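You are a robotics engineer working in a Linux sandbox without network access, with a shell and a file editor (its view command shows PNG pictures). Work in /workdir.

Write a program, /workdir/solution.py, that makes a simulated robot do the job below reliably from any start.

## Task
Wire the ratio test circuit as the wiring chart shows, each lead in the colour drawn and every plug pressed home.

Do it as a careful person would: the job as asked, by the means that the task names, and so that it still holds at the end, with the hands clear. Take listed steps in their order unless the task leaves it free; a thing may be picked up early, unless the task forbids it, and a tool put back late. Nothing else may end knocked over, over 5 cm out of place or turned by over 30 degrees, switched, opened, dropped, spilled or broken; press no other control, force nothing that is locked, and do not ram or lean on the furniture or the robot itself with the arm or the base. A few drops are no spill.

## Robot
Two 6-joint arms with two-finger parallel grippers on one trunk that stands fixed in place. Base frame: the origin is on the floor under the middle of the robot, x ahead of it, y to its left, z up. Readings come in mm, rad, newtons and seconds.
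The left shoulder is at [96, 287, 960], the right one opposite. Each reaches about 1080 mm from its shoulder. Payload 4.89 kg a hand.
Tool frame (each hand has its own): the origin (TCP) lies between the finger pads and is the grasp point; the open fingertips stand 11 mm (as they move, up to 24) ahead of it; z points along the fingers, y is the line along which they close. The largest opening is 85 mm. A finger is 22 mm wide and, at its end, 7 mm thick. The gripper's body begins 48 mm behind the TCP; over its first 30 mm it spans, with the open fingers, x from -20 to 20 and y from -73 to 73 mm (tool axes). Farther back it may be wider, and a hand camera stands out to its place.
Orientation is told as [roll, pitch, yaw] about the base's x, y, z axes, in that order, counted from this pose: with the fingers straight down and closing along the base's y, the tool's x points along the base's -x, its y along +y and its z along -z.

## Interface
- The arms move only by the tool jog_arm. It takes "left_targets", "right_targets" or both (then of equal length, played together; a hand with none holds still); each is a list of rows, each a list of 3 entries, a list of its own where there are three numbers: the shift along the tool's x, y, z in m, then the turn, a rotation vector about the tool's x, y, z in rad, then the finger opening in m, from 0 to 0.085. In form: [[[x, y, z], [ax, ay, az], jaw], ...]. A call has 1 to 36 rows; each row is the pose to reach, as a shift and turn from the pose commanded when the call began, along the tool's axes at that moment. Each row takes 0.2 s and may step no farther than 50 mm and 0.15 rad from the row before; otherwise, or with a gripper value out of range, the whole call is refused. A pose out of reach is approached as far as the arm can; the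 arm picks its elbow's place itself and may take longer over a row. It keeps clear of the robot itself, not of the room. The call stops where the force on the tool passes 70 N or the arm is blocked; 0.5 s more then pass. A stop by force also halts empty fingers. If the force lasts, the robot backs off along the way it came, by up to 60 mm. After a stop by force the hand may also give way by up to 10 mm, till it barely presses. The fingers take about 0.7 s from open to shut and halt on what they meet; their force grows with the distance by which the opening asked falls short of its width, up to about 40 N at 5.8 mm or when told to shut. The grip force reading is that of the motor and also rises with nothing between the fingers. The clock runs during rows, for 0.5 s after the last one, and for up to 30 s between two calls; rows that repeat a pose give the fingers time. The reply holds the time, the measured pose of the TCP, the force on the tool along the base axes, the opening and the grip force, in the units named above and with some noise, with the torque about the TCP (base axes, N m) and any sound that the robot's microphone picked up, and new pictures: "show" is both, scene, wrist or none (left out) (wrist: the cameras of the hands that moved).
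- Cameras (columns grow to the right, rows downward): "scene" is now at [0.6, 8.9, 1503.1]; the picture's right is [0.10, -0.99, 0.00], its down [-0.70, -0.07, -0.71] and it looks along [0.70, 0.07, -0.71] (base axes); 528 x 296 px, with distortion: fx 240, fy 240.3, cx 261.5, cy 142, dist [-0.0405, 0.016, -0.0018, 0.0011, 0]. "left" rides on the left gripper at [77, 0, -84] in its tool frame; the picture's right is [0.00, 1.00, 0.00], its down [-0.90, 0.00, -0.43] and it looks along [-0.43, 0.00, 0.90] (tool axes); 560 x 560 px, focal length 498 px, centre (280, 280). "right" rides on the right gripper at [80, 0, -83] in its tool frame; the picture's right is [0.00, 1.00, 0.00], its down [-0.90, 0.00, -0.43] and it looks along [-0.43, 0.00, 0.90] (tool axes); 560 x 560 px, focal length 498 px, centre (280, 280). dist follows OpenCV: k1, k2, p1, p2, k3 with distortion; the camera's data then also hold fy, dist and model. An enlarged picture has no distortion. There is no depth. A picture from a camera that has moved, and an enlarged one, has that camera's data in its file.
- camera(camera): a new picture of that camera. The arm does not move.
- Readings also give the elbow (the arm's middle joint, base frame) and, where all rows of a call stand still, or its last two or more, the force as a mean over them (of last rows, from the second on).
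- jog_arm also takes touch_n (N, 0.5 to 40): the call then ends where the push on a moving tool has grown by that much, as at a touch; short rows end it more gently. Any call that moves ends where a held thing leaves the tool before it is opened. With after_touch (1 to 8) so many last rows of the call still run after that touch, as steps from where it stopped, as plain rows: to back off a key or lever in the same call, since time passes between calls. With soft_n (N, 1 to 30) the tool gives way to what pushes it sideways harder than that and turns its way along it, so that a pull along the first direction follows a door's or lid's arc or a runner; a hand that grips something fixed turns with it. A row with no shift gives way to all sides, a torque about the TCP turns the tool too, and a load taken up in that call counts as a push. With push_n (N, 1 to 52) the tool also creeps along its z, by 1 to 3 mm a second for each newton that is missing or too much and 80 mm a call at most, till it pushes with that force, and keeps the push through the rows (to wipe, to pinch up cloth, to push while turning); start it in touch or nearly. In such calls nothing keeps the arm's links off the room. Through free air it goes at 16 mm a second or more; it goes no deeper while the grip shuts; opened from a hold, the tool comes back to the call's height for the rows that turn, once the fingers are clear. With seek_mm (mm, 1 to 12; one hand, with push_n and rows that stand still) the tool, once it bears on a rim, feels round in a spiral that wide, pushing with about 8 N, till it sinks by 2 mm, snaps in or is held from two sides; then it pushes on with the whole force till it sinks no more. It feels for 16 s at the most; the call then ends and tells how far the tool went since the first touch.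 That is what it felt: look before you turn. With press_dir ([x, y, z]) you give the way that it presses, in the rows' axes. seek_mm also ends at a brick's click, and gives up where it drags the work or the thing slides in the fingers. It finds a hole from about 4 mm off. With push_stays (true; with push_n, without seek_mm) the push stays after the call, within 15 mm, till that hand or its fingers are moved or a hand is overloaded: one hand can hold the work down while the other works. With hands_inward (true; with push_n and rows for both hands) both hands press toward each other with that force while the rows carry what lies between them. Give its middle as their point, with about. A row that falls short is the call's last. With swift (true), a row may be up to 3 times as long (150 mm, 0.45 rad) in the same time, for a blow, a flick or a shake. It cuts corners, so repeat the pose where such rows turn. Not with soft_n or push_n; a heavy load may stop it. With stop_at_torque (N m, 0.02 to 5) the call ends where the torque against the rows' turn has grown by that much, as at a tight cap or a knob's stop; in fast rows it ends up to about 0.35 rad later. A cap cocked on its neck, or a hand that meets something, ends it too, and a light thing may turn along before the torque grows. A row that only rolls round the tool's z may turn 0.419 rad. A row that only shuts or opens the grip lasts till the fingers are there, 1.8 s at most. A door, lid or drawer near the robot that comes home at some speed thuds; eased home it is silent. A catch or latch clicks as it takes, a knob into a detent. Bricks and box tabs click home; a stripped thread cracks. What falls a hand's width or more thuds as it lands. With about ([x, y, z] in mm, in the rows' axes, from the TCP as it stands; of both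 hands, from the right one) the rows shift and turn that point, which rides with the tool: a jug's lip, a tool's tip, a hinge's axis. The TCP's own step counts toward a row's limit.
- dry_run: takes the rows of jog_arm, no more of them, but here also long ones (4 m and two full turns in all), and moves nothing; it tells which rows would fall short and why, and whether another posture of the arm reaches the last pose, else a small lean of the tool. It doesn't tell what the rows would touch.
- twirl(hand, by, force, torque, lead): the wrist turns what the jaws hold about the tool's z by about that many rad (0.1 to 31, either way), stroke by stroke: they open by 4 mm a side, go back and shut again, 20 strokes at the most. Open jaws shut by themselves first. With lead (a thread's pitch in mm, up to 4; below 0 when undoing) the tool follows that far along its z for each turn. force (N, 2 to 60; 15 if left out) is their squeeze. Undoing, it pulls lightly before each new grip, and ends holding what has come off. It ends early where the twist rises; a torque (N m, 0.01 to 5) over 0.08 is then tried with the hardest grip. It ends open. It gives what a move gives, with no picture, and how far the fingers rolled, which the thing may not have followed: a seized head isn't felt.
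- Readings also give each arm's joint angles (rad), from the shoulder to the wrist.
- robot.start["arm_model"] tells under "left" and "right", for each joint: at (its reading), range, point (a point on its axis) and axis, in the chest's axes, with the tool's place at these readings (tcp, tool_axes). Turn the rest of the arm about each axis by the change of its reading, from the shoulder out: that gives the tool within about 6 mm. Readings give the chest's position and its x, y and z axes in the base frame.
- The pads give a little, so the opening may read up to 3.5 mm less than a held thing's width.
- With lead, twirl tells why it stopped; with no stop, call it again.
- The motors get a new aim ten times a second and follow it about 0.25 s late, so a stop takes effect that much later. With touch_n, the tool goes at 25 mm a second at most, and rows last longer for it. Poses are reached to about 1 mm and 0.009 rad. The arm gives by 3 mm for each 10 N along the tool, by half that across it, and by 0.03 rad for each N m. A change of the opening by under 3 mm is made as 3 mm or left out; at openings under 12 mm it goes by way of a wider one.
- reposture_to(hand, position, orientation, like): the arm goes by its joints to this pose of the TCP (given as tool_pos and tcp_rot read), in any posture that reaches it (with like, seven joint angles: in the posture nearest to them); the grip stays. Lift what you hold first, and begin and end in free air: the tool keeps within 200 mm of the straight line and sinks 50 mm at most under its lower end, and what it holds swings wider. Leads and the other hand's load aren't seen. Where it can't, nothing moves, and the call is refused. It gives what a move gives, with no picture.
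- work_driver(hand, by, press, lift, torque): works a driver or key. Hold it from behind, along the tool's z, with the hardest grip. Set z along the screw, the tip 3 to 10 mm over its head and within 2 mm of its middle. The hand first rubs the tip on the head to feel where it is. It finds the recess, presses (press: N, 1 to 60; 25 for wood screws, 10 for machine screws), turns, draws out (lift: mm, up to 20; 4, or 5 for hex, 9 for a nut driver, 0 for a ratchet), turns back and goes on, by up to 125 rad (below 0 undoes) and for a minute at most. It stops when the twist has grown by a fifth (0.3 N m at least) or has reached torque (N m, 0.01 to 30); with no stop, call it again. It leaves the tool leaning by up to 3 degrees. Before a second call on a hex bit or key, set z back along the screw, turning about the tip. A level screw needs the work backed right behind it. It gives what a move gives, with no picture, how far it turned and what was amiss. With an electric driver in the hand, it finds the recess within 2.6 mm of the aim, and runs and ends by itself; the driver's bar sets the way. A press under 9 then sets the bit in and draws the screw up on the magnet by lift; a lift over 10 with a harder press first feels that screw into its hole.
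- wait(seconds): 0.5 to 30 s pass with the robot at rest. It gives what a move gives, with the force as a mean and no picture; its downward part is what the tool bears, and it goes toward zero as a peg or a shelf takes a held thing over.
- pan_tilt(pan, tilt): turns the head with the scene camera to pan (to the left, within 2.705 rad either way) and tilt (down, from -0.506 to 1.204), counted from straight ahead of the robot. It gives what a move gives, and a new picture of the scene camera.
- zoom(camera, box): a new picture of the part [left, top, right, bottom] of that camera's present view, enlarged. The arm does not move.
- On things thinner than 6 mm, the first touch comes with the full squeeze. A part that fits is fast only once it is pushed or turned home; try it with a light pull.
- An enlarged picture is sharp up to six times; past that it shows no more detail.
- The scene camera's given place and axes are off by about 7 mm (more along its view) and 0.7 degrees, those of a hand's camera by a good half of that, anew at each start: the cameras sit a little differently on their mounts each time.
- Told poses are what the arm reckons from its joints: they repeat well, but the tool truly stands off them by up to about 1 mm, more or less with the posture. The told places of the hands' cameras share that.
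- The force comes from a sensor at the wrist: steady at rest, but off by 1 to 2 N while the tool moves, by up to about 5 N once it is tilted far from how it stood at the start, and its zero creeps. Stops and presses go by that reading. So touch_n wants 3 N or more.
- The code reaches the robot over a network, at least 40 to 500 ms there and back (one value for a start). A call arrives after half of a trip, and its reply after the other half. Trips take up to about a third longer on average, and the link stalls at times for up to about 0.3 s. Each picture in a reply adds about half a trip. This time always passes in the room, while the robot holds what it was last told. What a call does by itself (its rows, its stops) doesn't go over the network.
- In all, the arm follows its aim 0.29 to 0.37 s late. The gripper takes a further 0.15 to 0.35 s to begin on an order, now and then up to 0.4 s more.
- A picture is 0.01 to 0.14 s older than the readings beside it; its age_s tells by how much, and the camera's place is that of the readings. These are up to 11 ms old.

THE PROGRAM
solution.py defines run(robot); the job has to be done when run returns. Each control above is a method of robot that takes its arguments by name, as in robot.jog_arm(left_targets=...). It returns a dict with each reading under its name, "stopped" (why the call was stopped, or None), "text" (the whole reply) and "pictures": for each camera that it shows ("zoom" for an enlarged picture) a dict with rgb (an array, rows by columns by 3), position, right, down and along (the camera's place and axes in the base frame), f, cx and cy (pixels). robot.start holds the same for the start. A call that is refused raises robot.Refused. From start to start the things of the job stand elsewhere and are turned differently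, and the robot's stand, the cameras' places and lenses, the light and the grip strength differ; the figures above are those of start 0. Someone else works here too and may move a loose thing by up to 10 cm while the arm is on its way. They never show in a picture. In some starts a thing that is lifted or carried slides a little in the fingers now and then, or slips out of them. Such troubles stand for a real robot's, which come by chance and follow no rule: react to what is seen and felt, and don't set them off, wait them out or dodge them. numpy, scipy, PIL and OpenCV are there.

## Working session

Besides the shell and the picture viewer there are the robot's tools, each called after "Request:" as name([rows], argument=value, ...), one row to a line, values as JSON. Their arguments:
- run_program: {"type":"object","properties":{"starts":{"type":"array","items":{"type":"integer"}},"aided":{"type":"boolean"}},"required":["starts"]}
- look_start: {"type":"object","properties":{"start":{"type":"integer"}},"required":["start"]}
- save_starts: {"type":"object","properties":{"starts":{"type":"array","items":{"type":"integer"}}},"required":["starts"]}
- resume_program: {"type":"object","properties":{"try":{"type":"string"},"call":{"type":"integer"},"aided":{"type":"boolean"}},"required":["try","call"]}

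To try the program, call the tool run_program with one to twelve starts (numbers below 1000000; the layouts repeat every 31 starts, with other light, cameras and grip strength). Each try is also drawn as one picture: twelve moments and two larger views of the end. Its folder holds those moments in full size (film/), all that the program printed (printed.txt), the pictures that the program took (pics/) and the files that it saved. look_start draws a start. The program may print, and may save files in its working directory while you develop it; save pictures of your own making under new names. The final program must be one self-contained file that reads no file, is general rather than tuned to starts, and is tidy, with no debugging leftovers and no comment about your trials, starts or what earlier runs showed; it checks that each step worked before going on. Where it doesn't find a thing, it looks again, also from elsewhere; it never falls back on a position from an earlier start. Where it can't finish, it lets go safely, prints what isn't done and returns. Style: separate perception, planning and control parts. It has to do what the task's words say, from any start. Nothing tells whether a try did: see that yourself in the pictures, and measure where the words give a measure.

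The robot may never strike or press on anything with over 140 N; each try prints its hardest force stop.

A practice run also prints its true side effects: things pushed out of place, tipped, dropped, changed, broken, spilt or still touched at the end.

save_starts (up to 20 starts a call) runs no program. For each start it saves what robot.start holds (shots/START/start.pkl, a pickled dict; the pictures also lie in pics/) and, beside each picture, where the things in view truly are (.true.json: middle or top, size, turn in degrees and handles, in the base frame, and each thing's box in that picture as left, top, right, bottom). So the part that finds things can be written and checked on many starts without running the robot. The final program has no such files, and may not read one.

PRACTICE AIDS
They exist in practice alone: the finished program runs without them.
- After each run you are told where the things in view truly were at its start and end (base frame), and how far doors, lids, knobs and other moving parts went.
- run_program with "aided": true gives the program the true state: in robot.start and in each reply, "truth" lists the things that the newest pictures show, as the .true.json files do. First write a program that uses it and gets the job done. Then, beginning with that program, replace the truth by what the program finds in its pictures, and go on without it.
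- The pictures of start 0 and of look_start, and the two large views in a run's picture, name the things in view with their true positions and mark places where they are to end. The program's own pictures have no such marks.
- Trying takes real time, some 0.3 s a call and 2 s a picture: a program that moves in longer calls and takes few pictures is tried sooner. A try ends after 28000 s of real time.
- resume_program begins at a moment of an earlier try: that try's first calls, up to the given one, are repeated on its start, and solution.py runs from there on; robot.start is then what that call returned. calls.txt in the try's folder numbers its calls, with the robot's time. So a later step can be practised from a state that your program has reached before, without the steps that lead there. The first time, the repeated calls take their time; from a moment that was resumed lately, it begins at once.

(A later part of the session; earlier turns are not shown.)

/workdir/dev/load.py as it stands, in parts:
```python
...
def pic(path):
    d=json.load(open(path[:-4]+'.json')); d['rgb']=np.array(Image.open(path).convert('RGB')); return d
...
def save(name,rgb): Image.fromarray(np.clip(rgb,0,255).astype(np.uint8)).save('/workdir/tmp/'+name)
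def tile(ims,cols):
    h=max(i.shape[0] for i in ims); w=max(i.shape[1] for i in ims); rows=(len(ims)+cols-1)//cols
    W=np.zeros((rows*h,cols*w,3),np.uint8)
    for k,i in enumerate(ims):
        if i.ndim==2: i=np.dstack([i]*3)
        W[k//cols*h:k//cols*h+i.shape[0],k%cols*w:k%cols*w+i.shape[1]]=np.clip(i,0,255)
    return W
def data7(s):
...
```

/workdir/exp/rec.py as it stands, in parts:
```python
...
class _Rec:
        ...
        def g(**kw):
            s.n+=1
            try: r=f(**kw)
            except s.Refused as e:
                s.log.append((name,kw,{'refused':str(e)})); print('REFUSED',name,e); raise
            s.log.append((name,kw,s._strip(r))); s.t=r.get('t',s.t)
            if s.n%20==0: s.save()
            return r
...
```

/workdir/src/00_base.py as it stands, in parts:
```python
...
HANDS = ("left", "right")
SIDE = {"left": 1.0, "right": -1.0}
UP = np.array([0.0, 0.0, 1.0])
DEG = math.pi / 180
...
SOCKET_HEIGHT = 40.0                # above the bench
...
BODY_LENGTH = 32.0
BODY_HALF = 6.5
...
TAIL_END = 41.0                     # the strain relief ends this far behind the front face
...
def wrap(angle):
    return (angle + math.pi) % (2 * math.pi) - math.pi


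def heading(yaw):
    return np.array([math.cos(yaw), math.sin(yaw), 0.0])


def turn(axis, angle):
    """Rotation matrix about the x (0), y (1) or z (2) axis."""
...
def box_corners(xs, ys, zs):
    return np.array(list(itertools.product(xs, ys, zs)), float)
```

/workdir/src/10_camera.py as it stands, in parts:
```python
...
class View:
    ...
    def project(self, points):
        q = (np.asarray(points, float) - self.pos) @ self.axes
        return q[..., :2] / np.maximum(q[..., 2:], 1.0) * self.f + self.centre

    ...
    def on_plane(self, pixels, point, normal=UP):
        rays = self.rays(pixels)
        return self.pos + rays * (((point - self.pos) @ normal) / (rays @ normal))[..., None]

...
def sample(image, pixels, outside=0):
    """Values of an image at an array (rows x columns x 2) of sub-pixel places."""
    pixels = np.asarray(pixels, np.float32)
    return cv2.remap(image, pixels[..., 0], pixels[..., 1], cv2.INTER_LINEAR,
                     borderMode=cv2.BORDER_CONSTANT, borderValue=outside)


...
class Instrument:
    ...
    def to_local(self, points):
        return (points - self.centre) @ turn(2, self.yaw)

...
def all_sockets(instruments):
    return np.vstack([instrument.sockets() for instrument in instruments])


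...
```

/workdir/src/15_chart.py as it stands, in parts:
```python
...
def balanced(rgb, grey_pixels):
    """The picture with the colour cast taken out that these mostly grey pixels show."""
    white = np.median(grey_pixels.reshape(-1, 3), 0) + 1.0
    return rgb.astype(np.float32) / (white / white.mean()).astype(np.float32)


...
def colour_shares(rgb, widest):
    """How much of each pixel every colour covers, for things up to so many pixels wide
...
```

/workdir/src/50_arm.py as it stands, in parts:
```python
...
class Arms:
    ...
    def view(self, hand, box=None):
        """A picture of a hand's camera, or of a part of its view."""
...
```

```bash
cd /workdir && cat > src/20_leads.py <<'E'
# ======================================================================================
# Perception: plugs and cords on the bench
# ======================================================================================

@dataclass(eq=False)
class Plug:
    colour: str
    place: np.ndarray
    yaw: float
    score: float = 1.0
    socket: int = None              # where it is seated

    def point(self, along, across=0.0):
        """A place given along the pin from the front face, and to the left of that."""
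        return (self.place + np.multiply.outer(along, heading(self.yaw))
                + np.multiply.outer(across, heading(self.yaw + math.pi / 2)))

    def local(self, points):
        return (points - self.place) @ turn(2, self.yaw)

    @property
    def middle(self):
        return self.point(-BODY_LENGTH / 2)

    @property
    def tail(self):
        return self.point(-TAIL_END)


def patch(xs, ys, step=2.0):
    """Points that fill a rectangle evenly."""
    xs, ys = (np.linspace(*span, max(2, round(abs(span[1] - span[0]) / step) + 1)) for span in (xs, ys))
    return np.array(list(itertools.product(xs, ys)))


def both_sides(points):
    return np.vstack([points, points * (1, -1)])


def laid_out(shape, places, yaws):
    """A flat shape (points x 2) put at each of the places with each of their yaws."""
    c, s = np.cos(yaws)[:, None], np.sin(yaws)[:, None]
    x, y = shape.T
    return places[:, None] + np.stack([c * x - s * y, s * x + c * y, 0 * c * x], -1)


# Seen from above, from the body's middle: where a plug's colour is (+) and is not (-), and how much that counts.
PLUG_PATTERN = (
    (patch((-14, -6), (-4.5, 4.5), 3), 0.34), (patch((-4, 4), (-4.5, 4.5), 3), 0.33),
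    (patch((6, 14), (-4.5, 4.5), 3), 0.33),
    (patch((-23, -18), (-1.8, 1.8)), 0.2), (patch((-33, -26), (-0.7, 0.7)), 0.15),
    (both_sides(patch((-14, 14), (8.7, 10.2), 3)), -0.45), (patch((18, 23), (-5, 5)), -0.35),
    (both_sides(patch((-25, -19), (6, 8))), -0.2),
)
PLUG_FULL_SCORE = sum(weight for _, weight in PLUG_PATTERN if weight > 0)


class BenchView:
    """What one picture from above shows of the bench in front of the instruments."""

    def __init__(self, view, instruments, last_row):
        self.view = view
        self.height = bench_height(instruments)
        rows, columns = np.indices((last_row, view.rgb.shape[1]))
        spots = view.on_plane(np.dstack([columns, rows]), UP * self.height)
        self.known = (panel_gap(instruments, spots) > 1.0).astype(np.float32)
        rgb = view.rgb[:last_row]
        scale = view.f / (view.pos[2] - self.height)
        shares = colour_shares(balanced(rgb, rgb[self.known > 0]), int(40 * scale) | 1)
        self.shares = {colour: share * self.known for colour, share in shares.items()}
        self.taken = np.minimum(sum(self.shares.values()), 1.0)

    def at(self, image, points):
        """A map's values at places (any shape x 3)."""
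        pixels = self.view.project(points).reshape(-1, 2)
        padded = np.pad(pixels, ((0, -len(pixels) % 1024), (0, 0))).reshape(-1, 1024, 2)
        return sample(image, padded).ravel()[:len(pixels)].reshape(np.shape(points)[:-1])

    def shows(self, points):
        return bool(np.all(self.at(self.known, points) > 0.5))

    def lowered(self, points, height):
        """Where raised points seem to be, if they are taken to lie at that height above the bench."""
        return self.view.on_plane(self.view.project(points), UP * (self.height + height))

    def blank(self, image, corners, value):
        cv2.fillConvexPoly(image, cv2.convexHull(np.round(self.view.project(corners)).astype(np.int32)), value)

    def plugs(self, colour, seated, least=0.55):
        """The loose plugs of a colour, the clearest first."""
        own = self.shares[colour].copy()
        for plug in seated:
            self.blank(own, body_corners(plug, 2.0), 0.0)
        scale = self.view.f / (self.view.pos[2] - self.height)
        filled = np.maximum(own, 0.6 * self.taken)
        thick = cv2.blur(own, (round(9 * scale),) * 2) > 0.62
        stride = max(1, round(3 * scale))
        seeds = self.view.on_plane(np.argwhere(thick[::stride, ::stride])[:, ::-1] * stride,
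                                   UP * (self.height + 1.3 * BODY_HALF))

        def scores(places, yaws):
            return sum(weight * self.at(filled if weight > 0 else own, laid_out(shape, places, yaws)).mean(1)
                       for shape, weight in PLUG_PATTERN) / PLUG_FULL_SCORE

        if not len(seeds):
            return []
        turns = np.arange(0, 360, 15) * DEG
        places, yaws = np.repeat(seeds, len(turns), 0), np.tile(turns, len(seeds))
        rough = scores(places, yaws)
        steps = np.array(list(itertools.product((-1, 0, 1), repeat=3)))
        found = []
        while rough.max() > least - 0.12:
            tries = []
            for back in (0.0, math.pi):
                place, yaw = places[rough.argmax()], yaws[rough.argmax()] + back
                for size in (2.0, 2.0, 1.0, 1.0, 0.5, 0.5):
                    near = place + size * steps * (1, 1, 0), yaw + 3 * DEG * size * steps[:, 2]
                    values = scores(*near)
                    place, yaw = (v[values.argmax()] for v in near)
                tries.append(Plug(colour, place + heading(yaw) * BODY_LENGTH / 2, wrap(yaw), values.max()))
            plug = max(tries, key=lambda p: p.score)
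            plug.place[2] = self.height + BODY_HALF
            rough[rough.argmax()] = 0
            if plug.score > least and not any(overlap(plug, other) for other in found):
                found.append(plug)
                rough[np.all(np.abs(plug.local(places) + (BODY_LENGTH / 2, 0, 0))[:, :2] < (22, 8), 1)] = 0
        return sorted(found, key=lambda p: -p.score)

    def trace(self, plug, others, longest):
        """Follows a plug's cord. Gives, for each other plug that it may run to, the cost of the
        best way there and its points; under None, the best way that need not end at a plug."""
        step, turns = 5.0, np.array([0, 0.09, -0.09, 0.2, -0.2, 0.36, -0.36])
        scale = self.view.f / (self.view.pos[2] - self.height)
        own = cv2.GaussianBlur(self.shares[plug.colour], (0, 0), 1.0 * scale) / 0.8
        for other in (plug, *others):
            self.blank(own, body_corners(other, 0.5), 0.0)
        support = np.maximum(np.minimum(own, 1), 0.55 * cv2.GaussianBlur(self.taken, (0, 0), scale))
        support = np.where(self.known > 0, support, 0.45).astype(np.float32) - 0.45
        tails = [self.lowered(p.tail, 3.0) for p in (plug, *others)]
        places = tails[0] + np.outer(np.repeat([-2, 0, 2], 3), heading(plug.yaw + math.pi / 2))
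        yaws, costs = plug.yaw + math.pi + np.tile([-0.15, 0, 0.15], 3), np.zeros(9)
        history, ends = [], {}
        for count in range(1, round(longest / step) + 1):
            parents = np.repeat(np.arange(len(costs)), len(turns))
            bends = np.tile(turns, len(costs))
            yaws = yaws[parents] + bends
            ahead = laid_out(np.array([[step / 2, 0], [step, 0]]), places[parents], yaws)
            costs = costs[parents] + (0.55 - self.at(support, ahead).mean(1)) ** 2 * 2 + 3.0 * bends ** 2
            order = np.argsort(costs)
            cells = np.round(np.column_stack([ahead[order, 1, :2] / 1.5, yaws[order] / 0.14])).astype(np.int64)
            order = order[np.sort(np.unique(cells @ (1 << 40, 1 << 20, 1), return_index=True)[1])[:500]]
            places, yaws, costs = ahead[order, 1], yaws[order], costs[order]
            history.append((places, parents[order]))
            for other, tail in zip(others, tails[1:]):
                total = costs + (np.linalg.norm(places - tail, axis=1) / 4) ** 2 + (wrap(yaws - other.yaw) / 0.4) ** 2
                if count * step > longest / 3 and total.min() < ends.get(other, (math.inf,))[0]:
                    ends[other] = (total.min(), count, total.argmin())
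            if costs[0] - 0.6 * count < ends.get(None, (math.inf,))[0]:
                ends[None] = (costs[0] - 0.6 * count, count, 0)

        def way(count, index):
            points = []
            for places, parents in history[count - 1::-1]:
                points.append(places[index])
                index = parents[index]
            return np.array([tails[0]] + points[::-1])

        return {other: (cost, way(count, index)) for other, (cost, count, index) in ends.items()}


def bench_height(instruments):
    return float(np.mean([i.centre[2] for i in instruments])) - SOCKET_HEIGHT


def panel_gap(instruments, points):
    """How far places lie in front of the nearest instrument's panel."""
    nearest = np.abs(points[..., 1, None] - all_sockets(instruments)[:, 1]).argmin(-1)
    owner = np.repeat(np.arange(len(instruments)), [i.count for i in instruments])[nearest]
    return -np.choose(owner, [i.to_local(points)[..., 0] for i in instruments])


def body_corners(plug, margin=0.0):
    half = (-BODY_HALF - margin, BODY_HALF + margin)
    return plug.place + box_corners((-BODY_LENGTH - margin, margin), half, half) @ turn(2, plug.yaw).T


def overlap(plug, other):
    """Whether two plugs as seen would share much of their bodies."""
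    inside = np.abs(other.local(plug.point(np.linspace(-30, -2, 8)))[:, :2] + (BODY_LENGTH / 2 + 3, 0))
    return np.all(inside < (BODY_LENGTH / 2 + 3, 1.4 * BODY_HALF), 1).sum() >= 3


E
cat >> dev/load.py <<'E'
RGB={'red':(255,0,0),'yellow':(255,255,0),'green':(0,255,0),'blue':(0,100,255),'black':(255,255,255)}
def share_image(B): return np.clip(sum(B.shares[c][...,None]*np.array(RGB[c]) for c in RGB),0,255).astype(np.uint8)
def draw_plug(im,view,p,z=1.0,col=(255,0,255),text=True):
    c=view.project(p.point(np.array([0,0,-32,-32.]),np.array([-6.5,6.5,6.5,-6.5])))*z+(z-1)/2
    cv2.polylines(im,[np.round(c*16).astype(np.int32)],True,col,1,cv2.LINE_AA,4)
    a=np.round(view.project(p.point(np.array([0,18.])))*z+(z-1)/2).astype(int)
    cv2.line(im,tuple(a[0]),tuple(a[1]),col,1,cv2.LINE_AA)
    if text: cv2.putText(im,f'{p.score*100:.0f}',tuple(a[1]),0,0.4,(0,0,0),1,cv2.LINE_AA)
def draw_path(im,view,pts,z=1.0,col=(255,255,255)):
    cv2.polylines(im,[np.round((view.project(pts)*z+(z-1)/2)*16).astype(np.int32)],False,col,1,cv2.LINE_AA,4)
E
cat > dev/t5.py <<'E'
from load import *
import time
ims=[]
for s in map(int,sys.argv[1:]):
    mounts,ins,V,P=data7(s)
    for h in HANDS:
        t=time.time()
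        B=BenchView(V[h],ins,345); t1=time.time()
        im=V[h].rgb[:345].copy(); out=[]
        PL={c:B.plugs(c,[]) for c in COLOURS}; t2=time.time()
        for c in COLOURS:
            for p in PL[c]:
                draw_plug(im,V[h],p)
            done=set()
            for p in PL[c]:
                if p in done: continue
                e=B.trace(p,[q for q in PL[c] if q is not p],700 if c in('black','green') else 500)
                k=sorted([q for q in e if q is not None],key=lambda q:e[q][0])
                if k and e[k[0]][0]<30:
                    draw_path(im,V[h],e[k[0]][1]); done.add(k[0])
                    out.append(f'{c} {e[k[0]][0]:.0f}'+(f'/{e[k[1]][0]:.0f}' if len(k)>1 and e[k[1]][0]<99 else '')+f' L{5*(len(e[k[0]][1])-1)}')
                else: draw_path(im,V[h],e[None][1],col=(0,255,255))
        print(s,h,out,f'{t1-t:.1f} {t2-t1:.1f} {time.time()-t2:.1f}')
        ims.append(im)
        if len(sys.argv)<5: ims.append(share_image(B))
save('a.png',tile(ims,2 if len(sys.argv)<5 else 3))
E
cd dev && python3 t5.py 0 6 7
```

```text
0 left ['red 9 L360', 'blue 4 L355', 'blue 3 L360', 'black 8 L540'] 0.1 0.2 0.8
0 right ['red 3 L355', 'yellow 5 L355', 'yellow 3/79 L355', 'green 3 L560', 'blue 7 L355'] 0.1 0.1 0.5
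6 left ['red 3 L360', 'blue 2 L355', 'blue 7 L360', 'black 3 L560'] 0.1 0.2 0.7
6 right ['red 5 L360', 'yellow 3 L355', 'yellow 2 L355', 'green 4 L565'] 0.1 0.3 0.9
7 left ['red 3 L360', 'blue 2 L355', 'blue 3 L360', 'black 3 L565'] 0.1 0.2 0.7
7 right ['red 3 L355', 'yellow 6/15 L360', 'yellow 5/19 L355', 'green 3 L560'] 0.1 0.3 1.1
```

View /workdir/tmp/a.png

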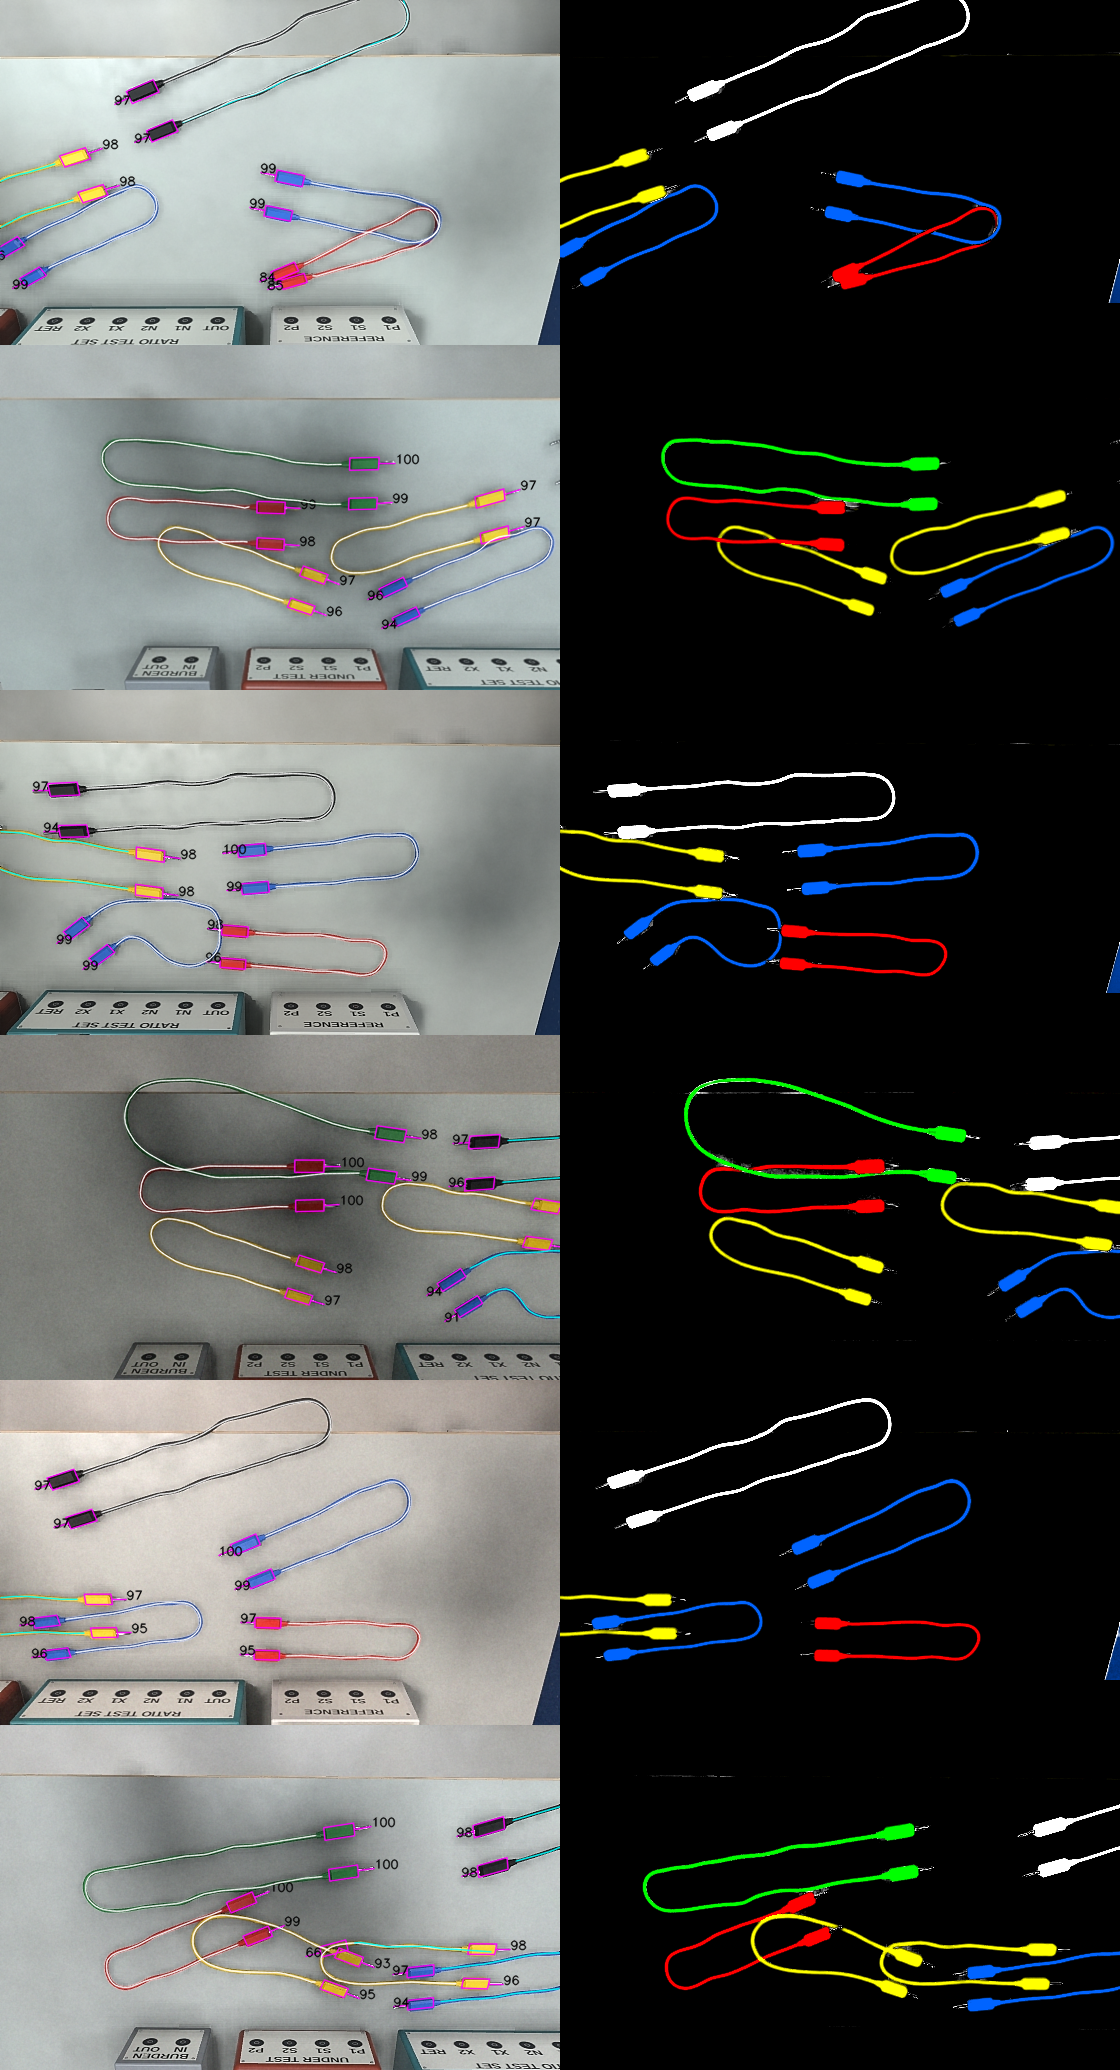

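```bash
cd /workdir/dev && python3 t5.py 1 2 3 4 5 8 9 10 11
```

```text
1 left ['red 4 L360', 'blue 6 L355', 'blue 3 L340', 'black 3 L560'] 0.1 0.2 0.7
1 right ['red 3 L360', 'yellow 4 L355', 'yellow 3 L355', 'green 4 L560', 'blue 3 L350'] 0.1 0.3 0.9
2 left ['red 9 L360', 'blue 6 L355', 'blue 10 L360', 'black 7 L565'] 0.1 0.2 0.7
2 right ['red 3 L360', 'yellow 6 L355', 'yellow 5 L360', 'green 3 L560'] 0.1 0.2 1.0
3 left ['red 5 L360', 'blue 5 L360', 'blue 3 L355'] 0.1 0.2 0.9
3 right ['red 3 L360', 'yellow 4 L360', 'yellow 6 L355', 'green 7 L560'] 0.1 0.2 1.0
4 left ['red 3 L360', 'blue 3 L355', 'blue 3 L355', 'black 6 L560'] 0.1 0.2 0.7
4 right ['red 3 L360', 'yellow 8 L355', 'yellow 7 L355', 'green 3 L560'] 0.1 0.3 0.8
5 left ['red 3 L360', 'blue 5 L360', 'blue 2 L355', 'black 3 L565'] 0.1 0.2 0.7
5 right ['red 3 L355', 'yellow 3 L355', 'yellow 3 L355', 'green 3 L560'] 0.1 0.3 1.0
8 left ['red 4 L360', 'blue 4 L355', 'blue 3 L355', 'black 2 L560'] 0.1 0.3 0.7
8 right ['red 3 L360', 'yellow 5/97 L355', 'yellow 4 L355', 'green 4 L560', 'blue 7 L350'] 0.1 0.2 0.6
9 left ['red 5 L360', 'blue 4 L350', 'blue 3 L355', 'black 3 L560'] 0.1 0.2 0.8
9 right ['red 3 L360', 'yellow 4 L355', 'yellow 3 L355', 'green 3 L565', 'blue 2 L350'] 0.1 0.2 0.6
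10 left ['red 3 L360', 'yellow 4 L355', 'blue 2 L355', 'blue 3 L340', 'black 3 L565'] 0.1 0.2 0.7
10 right ['red 13 L355', 'yellow 11 L355', 'green 7 L560', 'blue 9 L355'] 0.1 0.2 0.8
11 left ['red 10 L360', 'blue 27 L170', 'blue 8 L325', 'black 4 L565'] 0.1 0.2 0.9
11 right ['red 5 L360', 'yellow 13 L355', 'yellow 8 L355', 'green 12 L560', 'blue 7 L350'] 0.1 0.2 0.9
```

View /workdir/tmp/a.png

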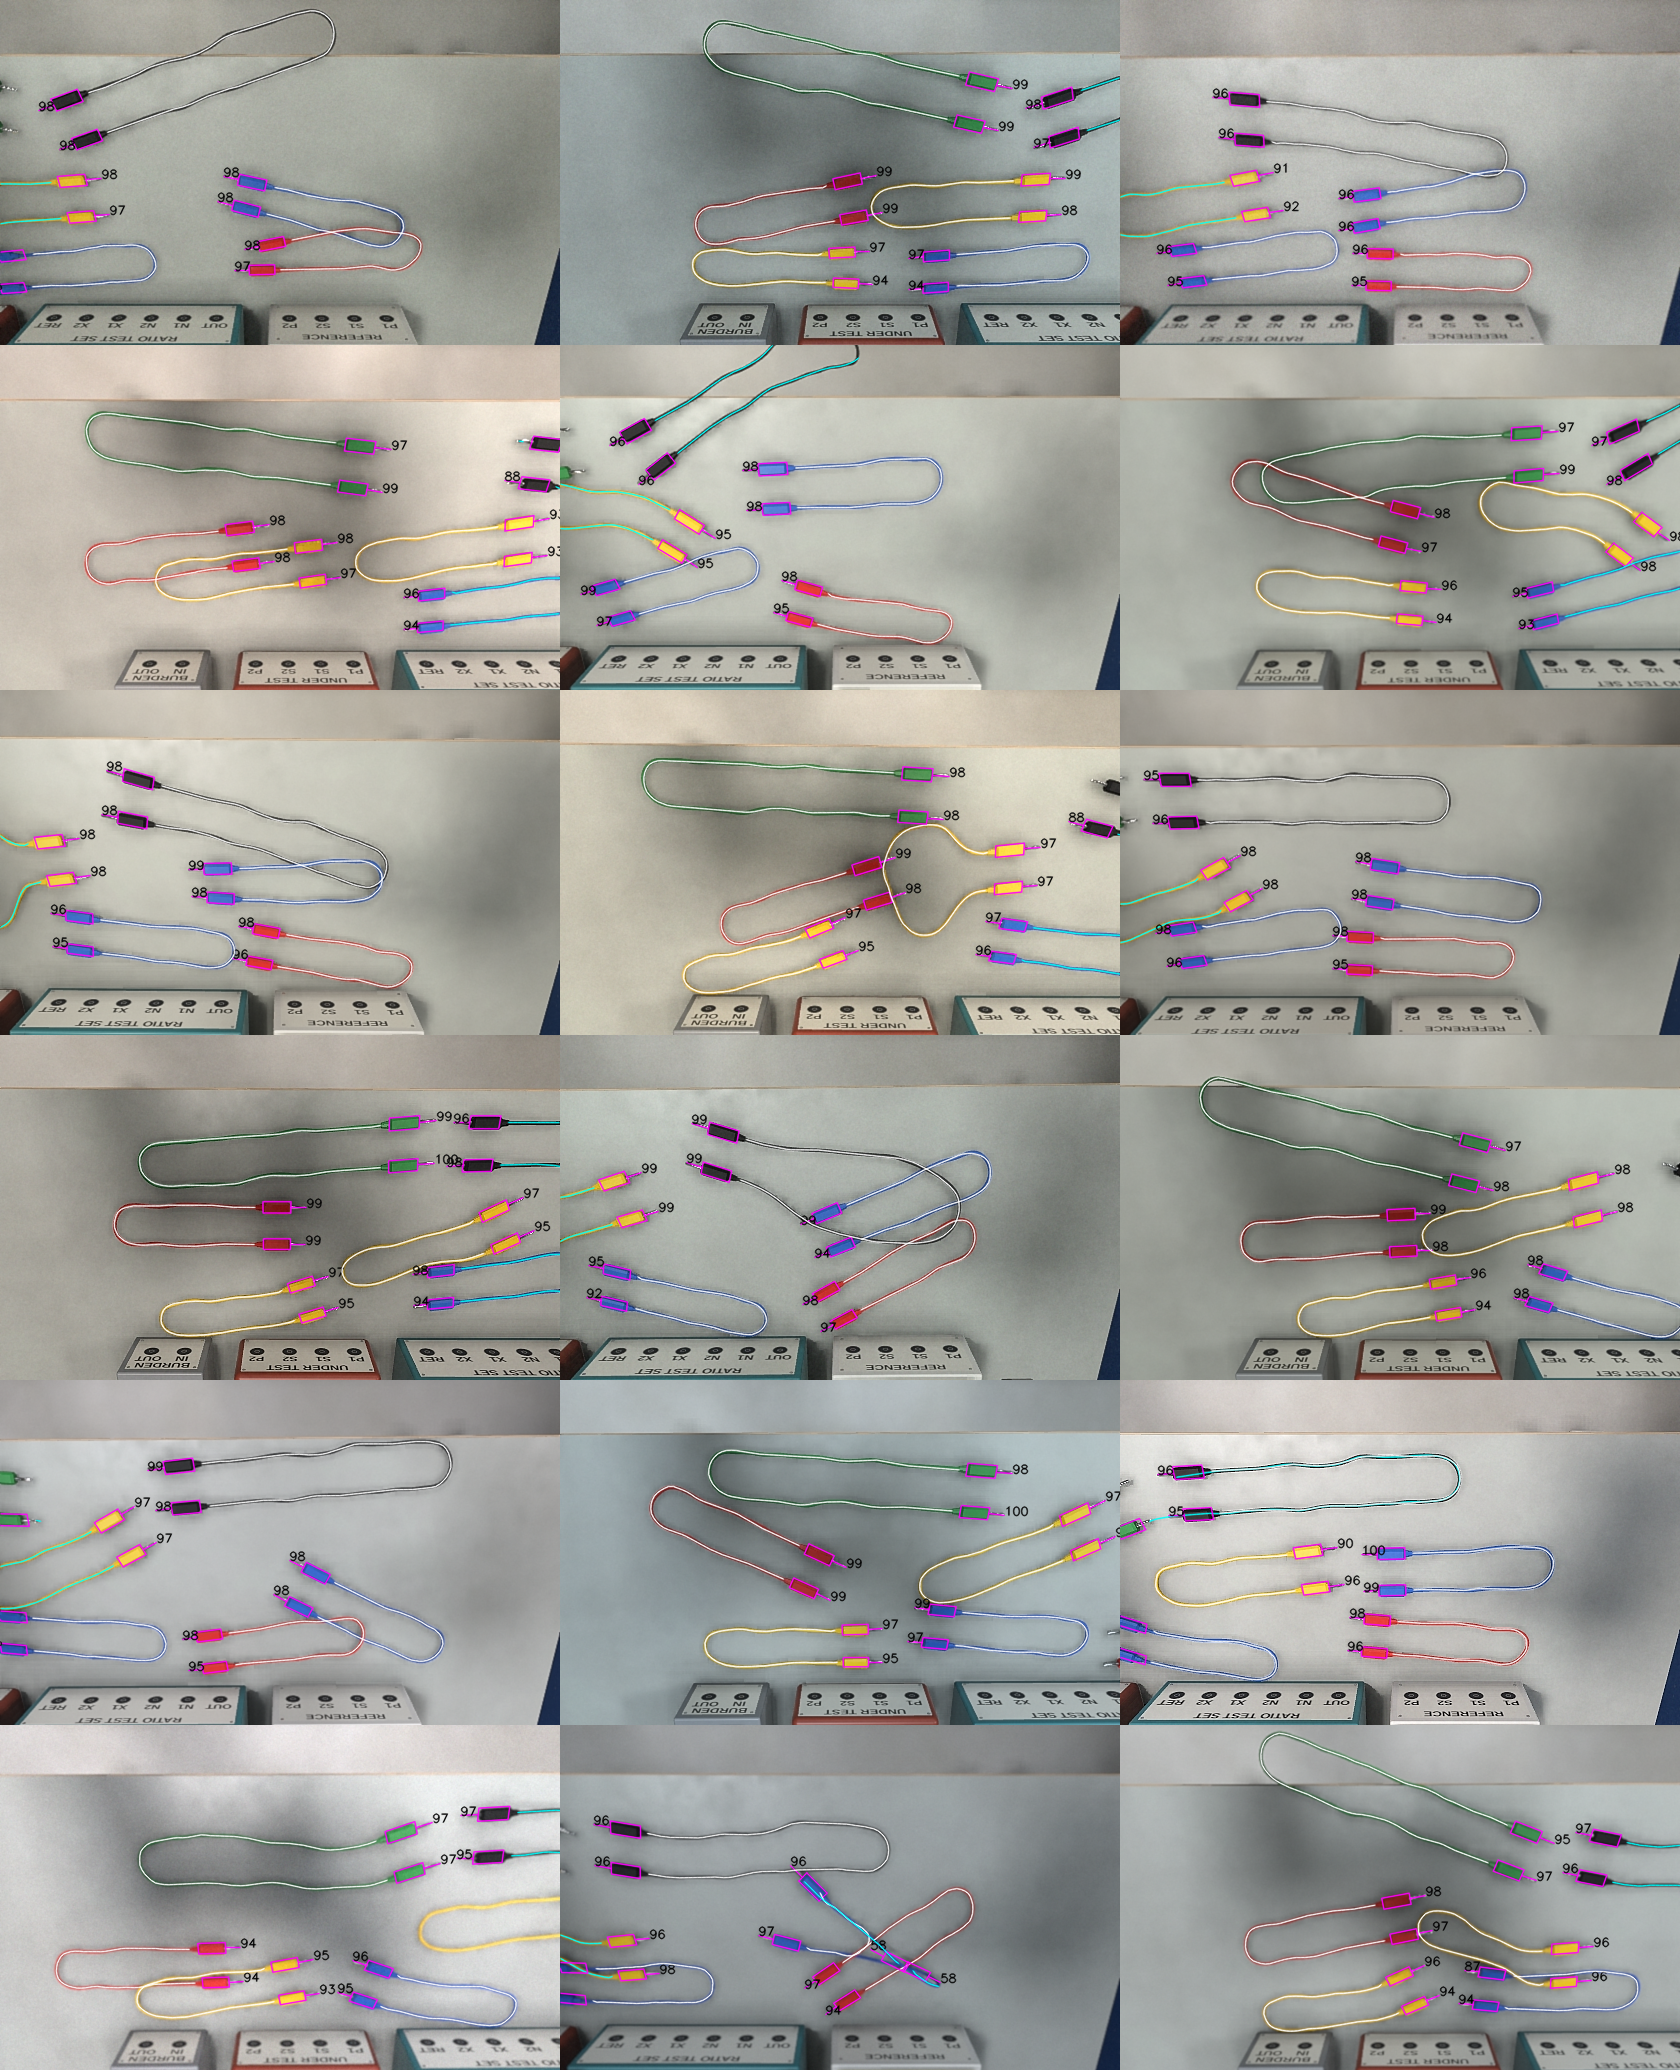

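```bash
cd /workdir/dev && cat > t6.py <<'E'
from load import *
gaps=[]
for s in range(12):
    mounts,ins,V,P=data7(s); g=[]
    for h in HANDS:
        B=BenchView(V[h],ins,345)
        for c in COLOURS:
            for p in B.plugs(c,[]):
                if p.score>0.8 and (p.place[1]-all_sockets(ins)[:,1].mean())*SIDE[h]>0:
                    d=panel_gap(ins,p.middle)
                    if d<68: g.append(f'{c[0]}{d:.0f}@{p.yaw/DEG:.0f}')
    print(s,' '.join(g))
mounts,ins,V,P=data7(0)
log=pickle.load(open('/workdir/runs/006_start0/'+[f for f in os.listdir('/workdir/runs/006_start0') if f.endswith('pkl')][0],'rb'))
print(type(log),len(log)); print(mounts)
for n in ('012','018','023','039'):
    print(json.load(open(f'/workdir/runs/006_start0/pics/{n}_zoom.json')))
im=pic('/workdir/runs/006_start0/pics/018_zoom.png')['rgb']
im=cv2.resize(im[50:510,170:370],None,fx=2.5,fy=2.5,interpolation=cv2.INTER_CUBIC)
for r in range(50,510,25): cv2.putText(im,str(r),(0,int((r-50+.5)*2.5)+4),0,0.4,(255,0,0),1); cv2.line(im,(30,int((r-50+.5)*2.5)),(45,int((r-50+.5)*2.5)),(255,0,0))
save('a.png',im)
E
python3 t6.py; grep -n "" /workdir/runs/006_start0/calls.txt | sed -n '8,24p' | cut -c1-200
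```

```text
0 r37@-72 r51@-66 y59@70 b46@-61
1 r50@-88 y31@87 b68@-86 b24@-86
2 r27@-92 b34@-84
3 r38@-106 y43@84 b40@-74
4 r41@-100 y52@113 b55@-97
5 r39@-93 y35@108 b52@-84
6 r42@-94 y66@72 b52@-52
7 r38@-92 y58@69 b41@-82
8 r64@-60 r25@-60 y35@100 b49@-106
9 r28@-82 y31@90 b56@-96
10 r43@-94 r66@92 y45@100 b41@-109
11 r36@-56 y39@115 b38@-96
<class 'list'> 17
{'left': array([0.59, 1.21, 3.76, 0.  , 0.  , 0.  ]), 'right': array([-1.9 ,  8.43,  1.23, -0.  , -0.  , -0.  ])}
{'position': [761.6, 429.5, 835.2], 'right': [0.9783, -0.207, 0.0007], 'down': [-0.1689, -0.7961, 0.5812], 'along': [-0.1198, -0.5687, -0.8138], 'f': 1269.0, 'cx': 280.0, 'cy': 0.0, 'age_s': 0.078}
{'position': [760.7, 428.7, 906.1], 'right': [0.9785, -0.2064, 0.0002], 'down': [-0.1681, -0.7962, 0.5813], 'along': [-0.1197, -0.5688, -0.8137], 'f': 1269.0, 'cx': 280.0, 'cy': 0.0, 'age_s': 0.097}
{'position': [730.8, 388.9, 869.7], 'right': [-0.0009, 1.0, 0.0009], 'down': [0.8124, 0.0002, 0.583], 'along': [0.583, 0.0011, -0.8124], 'f': 1269.0, 'cx': 280.0, 'cy': 0.0, 'age_s': 0.09}
{'position': [752.9, 389.7, 870.1], 'right': [0.001, 1.0, 0.0009], 'down': [0.8202, -0.0014, 0.572], 'along': [0.572, 0.0001, -0.8202], 'f': 1269.0, 'cx': 280.0, 'cy': 0.0, 'age_s': 0.09}
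8:8 13.6 s jog_arm
9:9 13.7 s zoom
10:10 13.9 s zoom
11:11 15.3 s jog_arm
12:12 15.4 s zoom
13:13 17.1 s jog_arm
14:14 17.2 s zoom
15:15 17.3 s zoom
16:16 21.0 s jog_arm
17:17 22.4 s jog_arm
18:18 22.5 s zoom
19:19 22.6 s zoom
20:20 22.8 s camera
21:21 22.9 s zoom
22:22 24.8 s jog_arm
23:23 26.4 s jog_arm
24:24 28.0 s jog_arm
```

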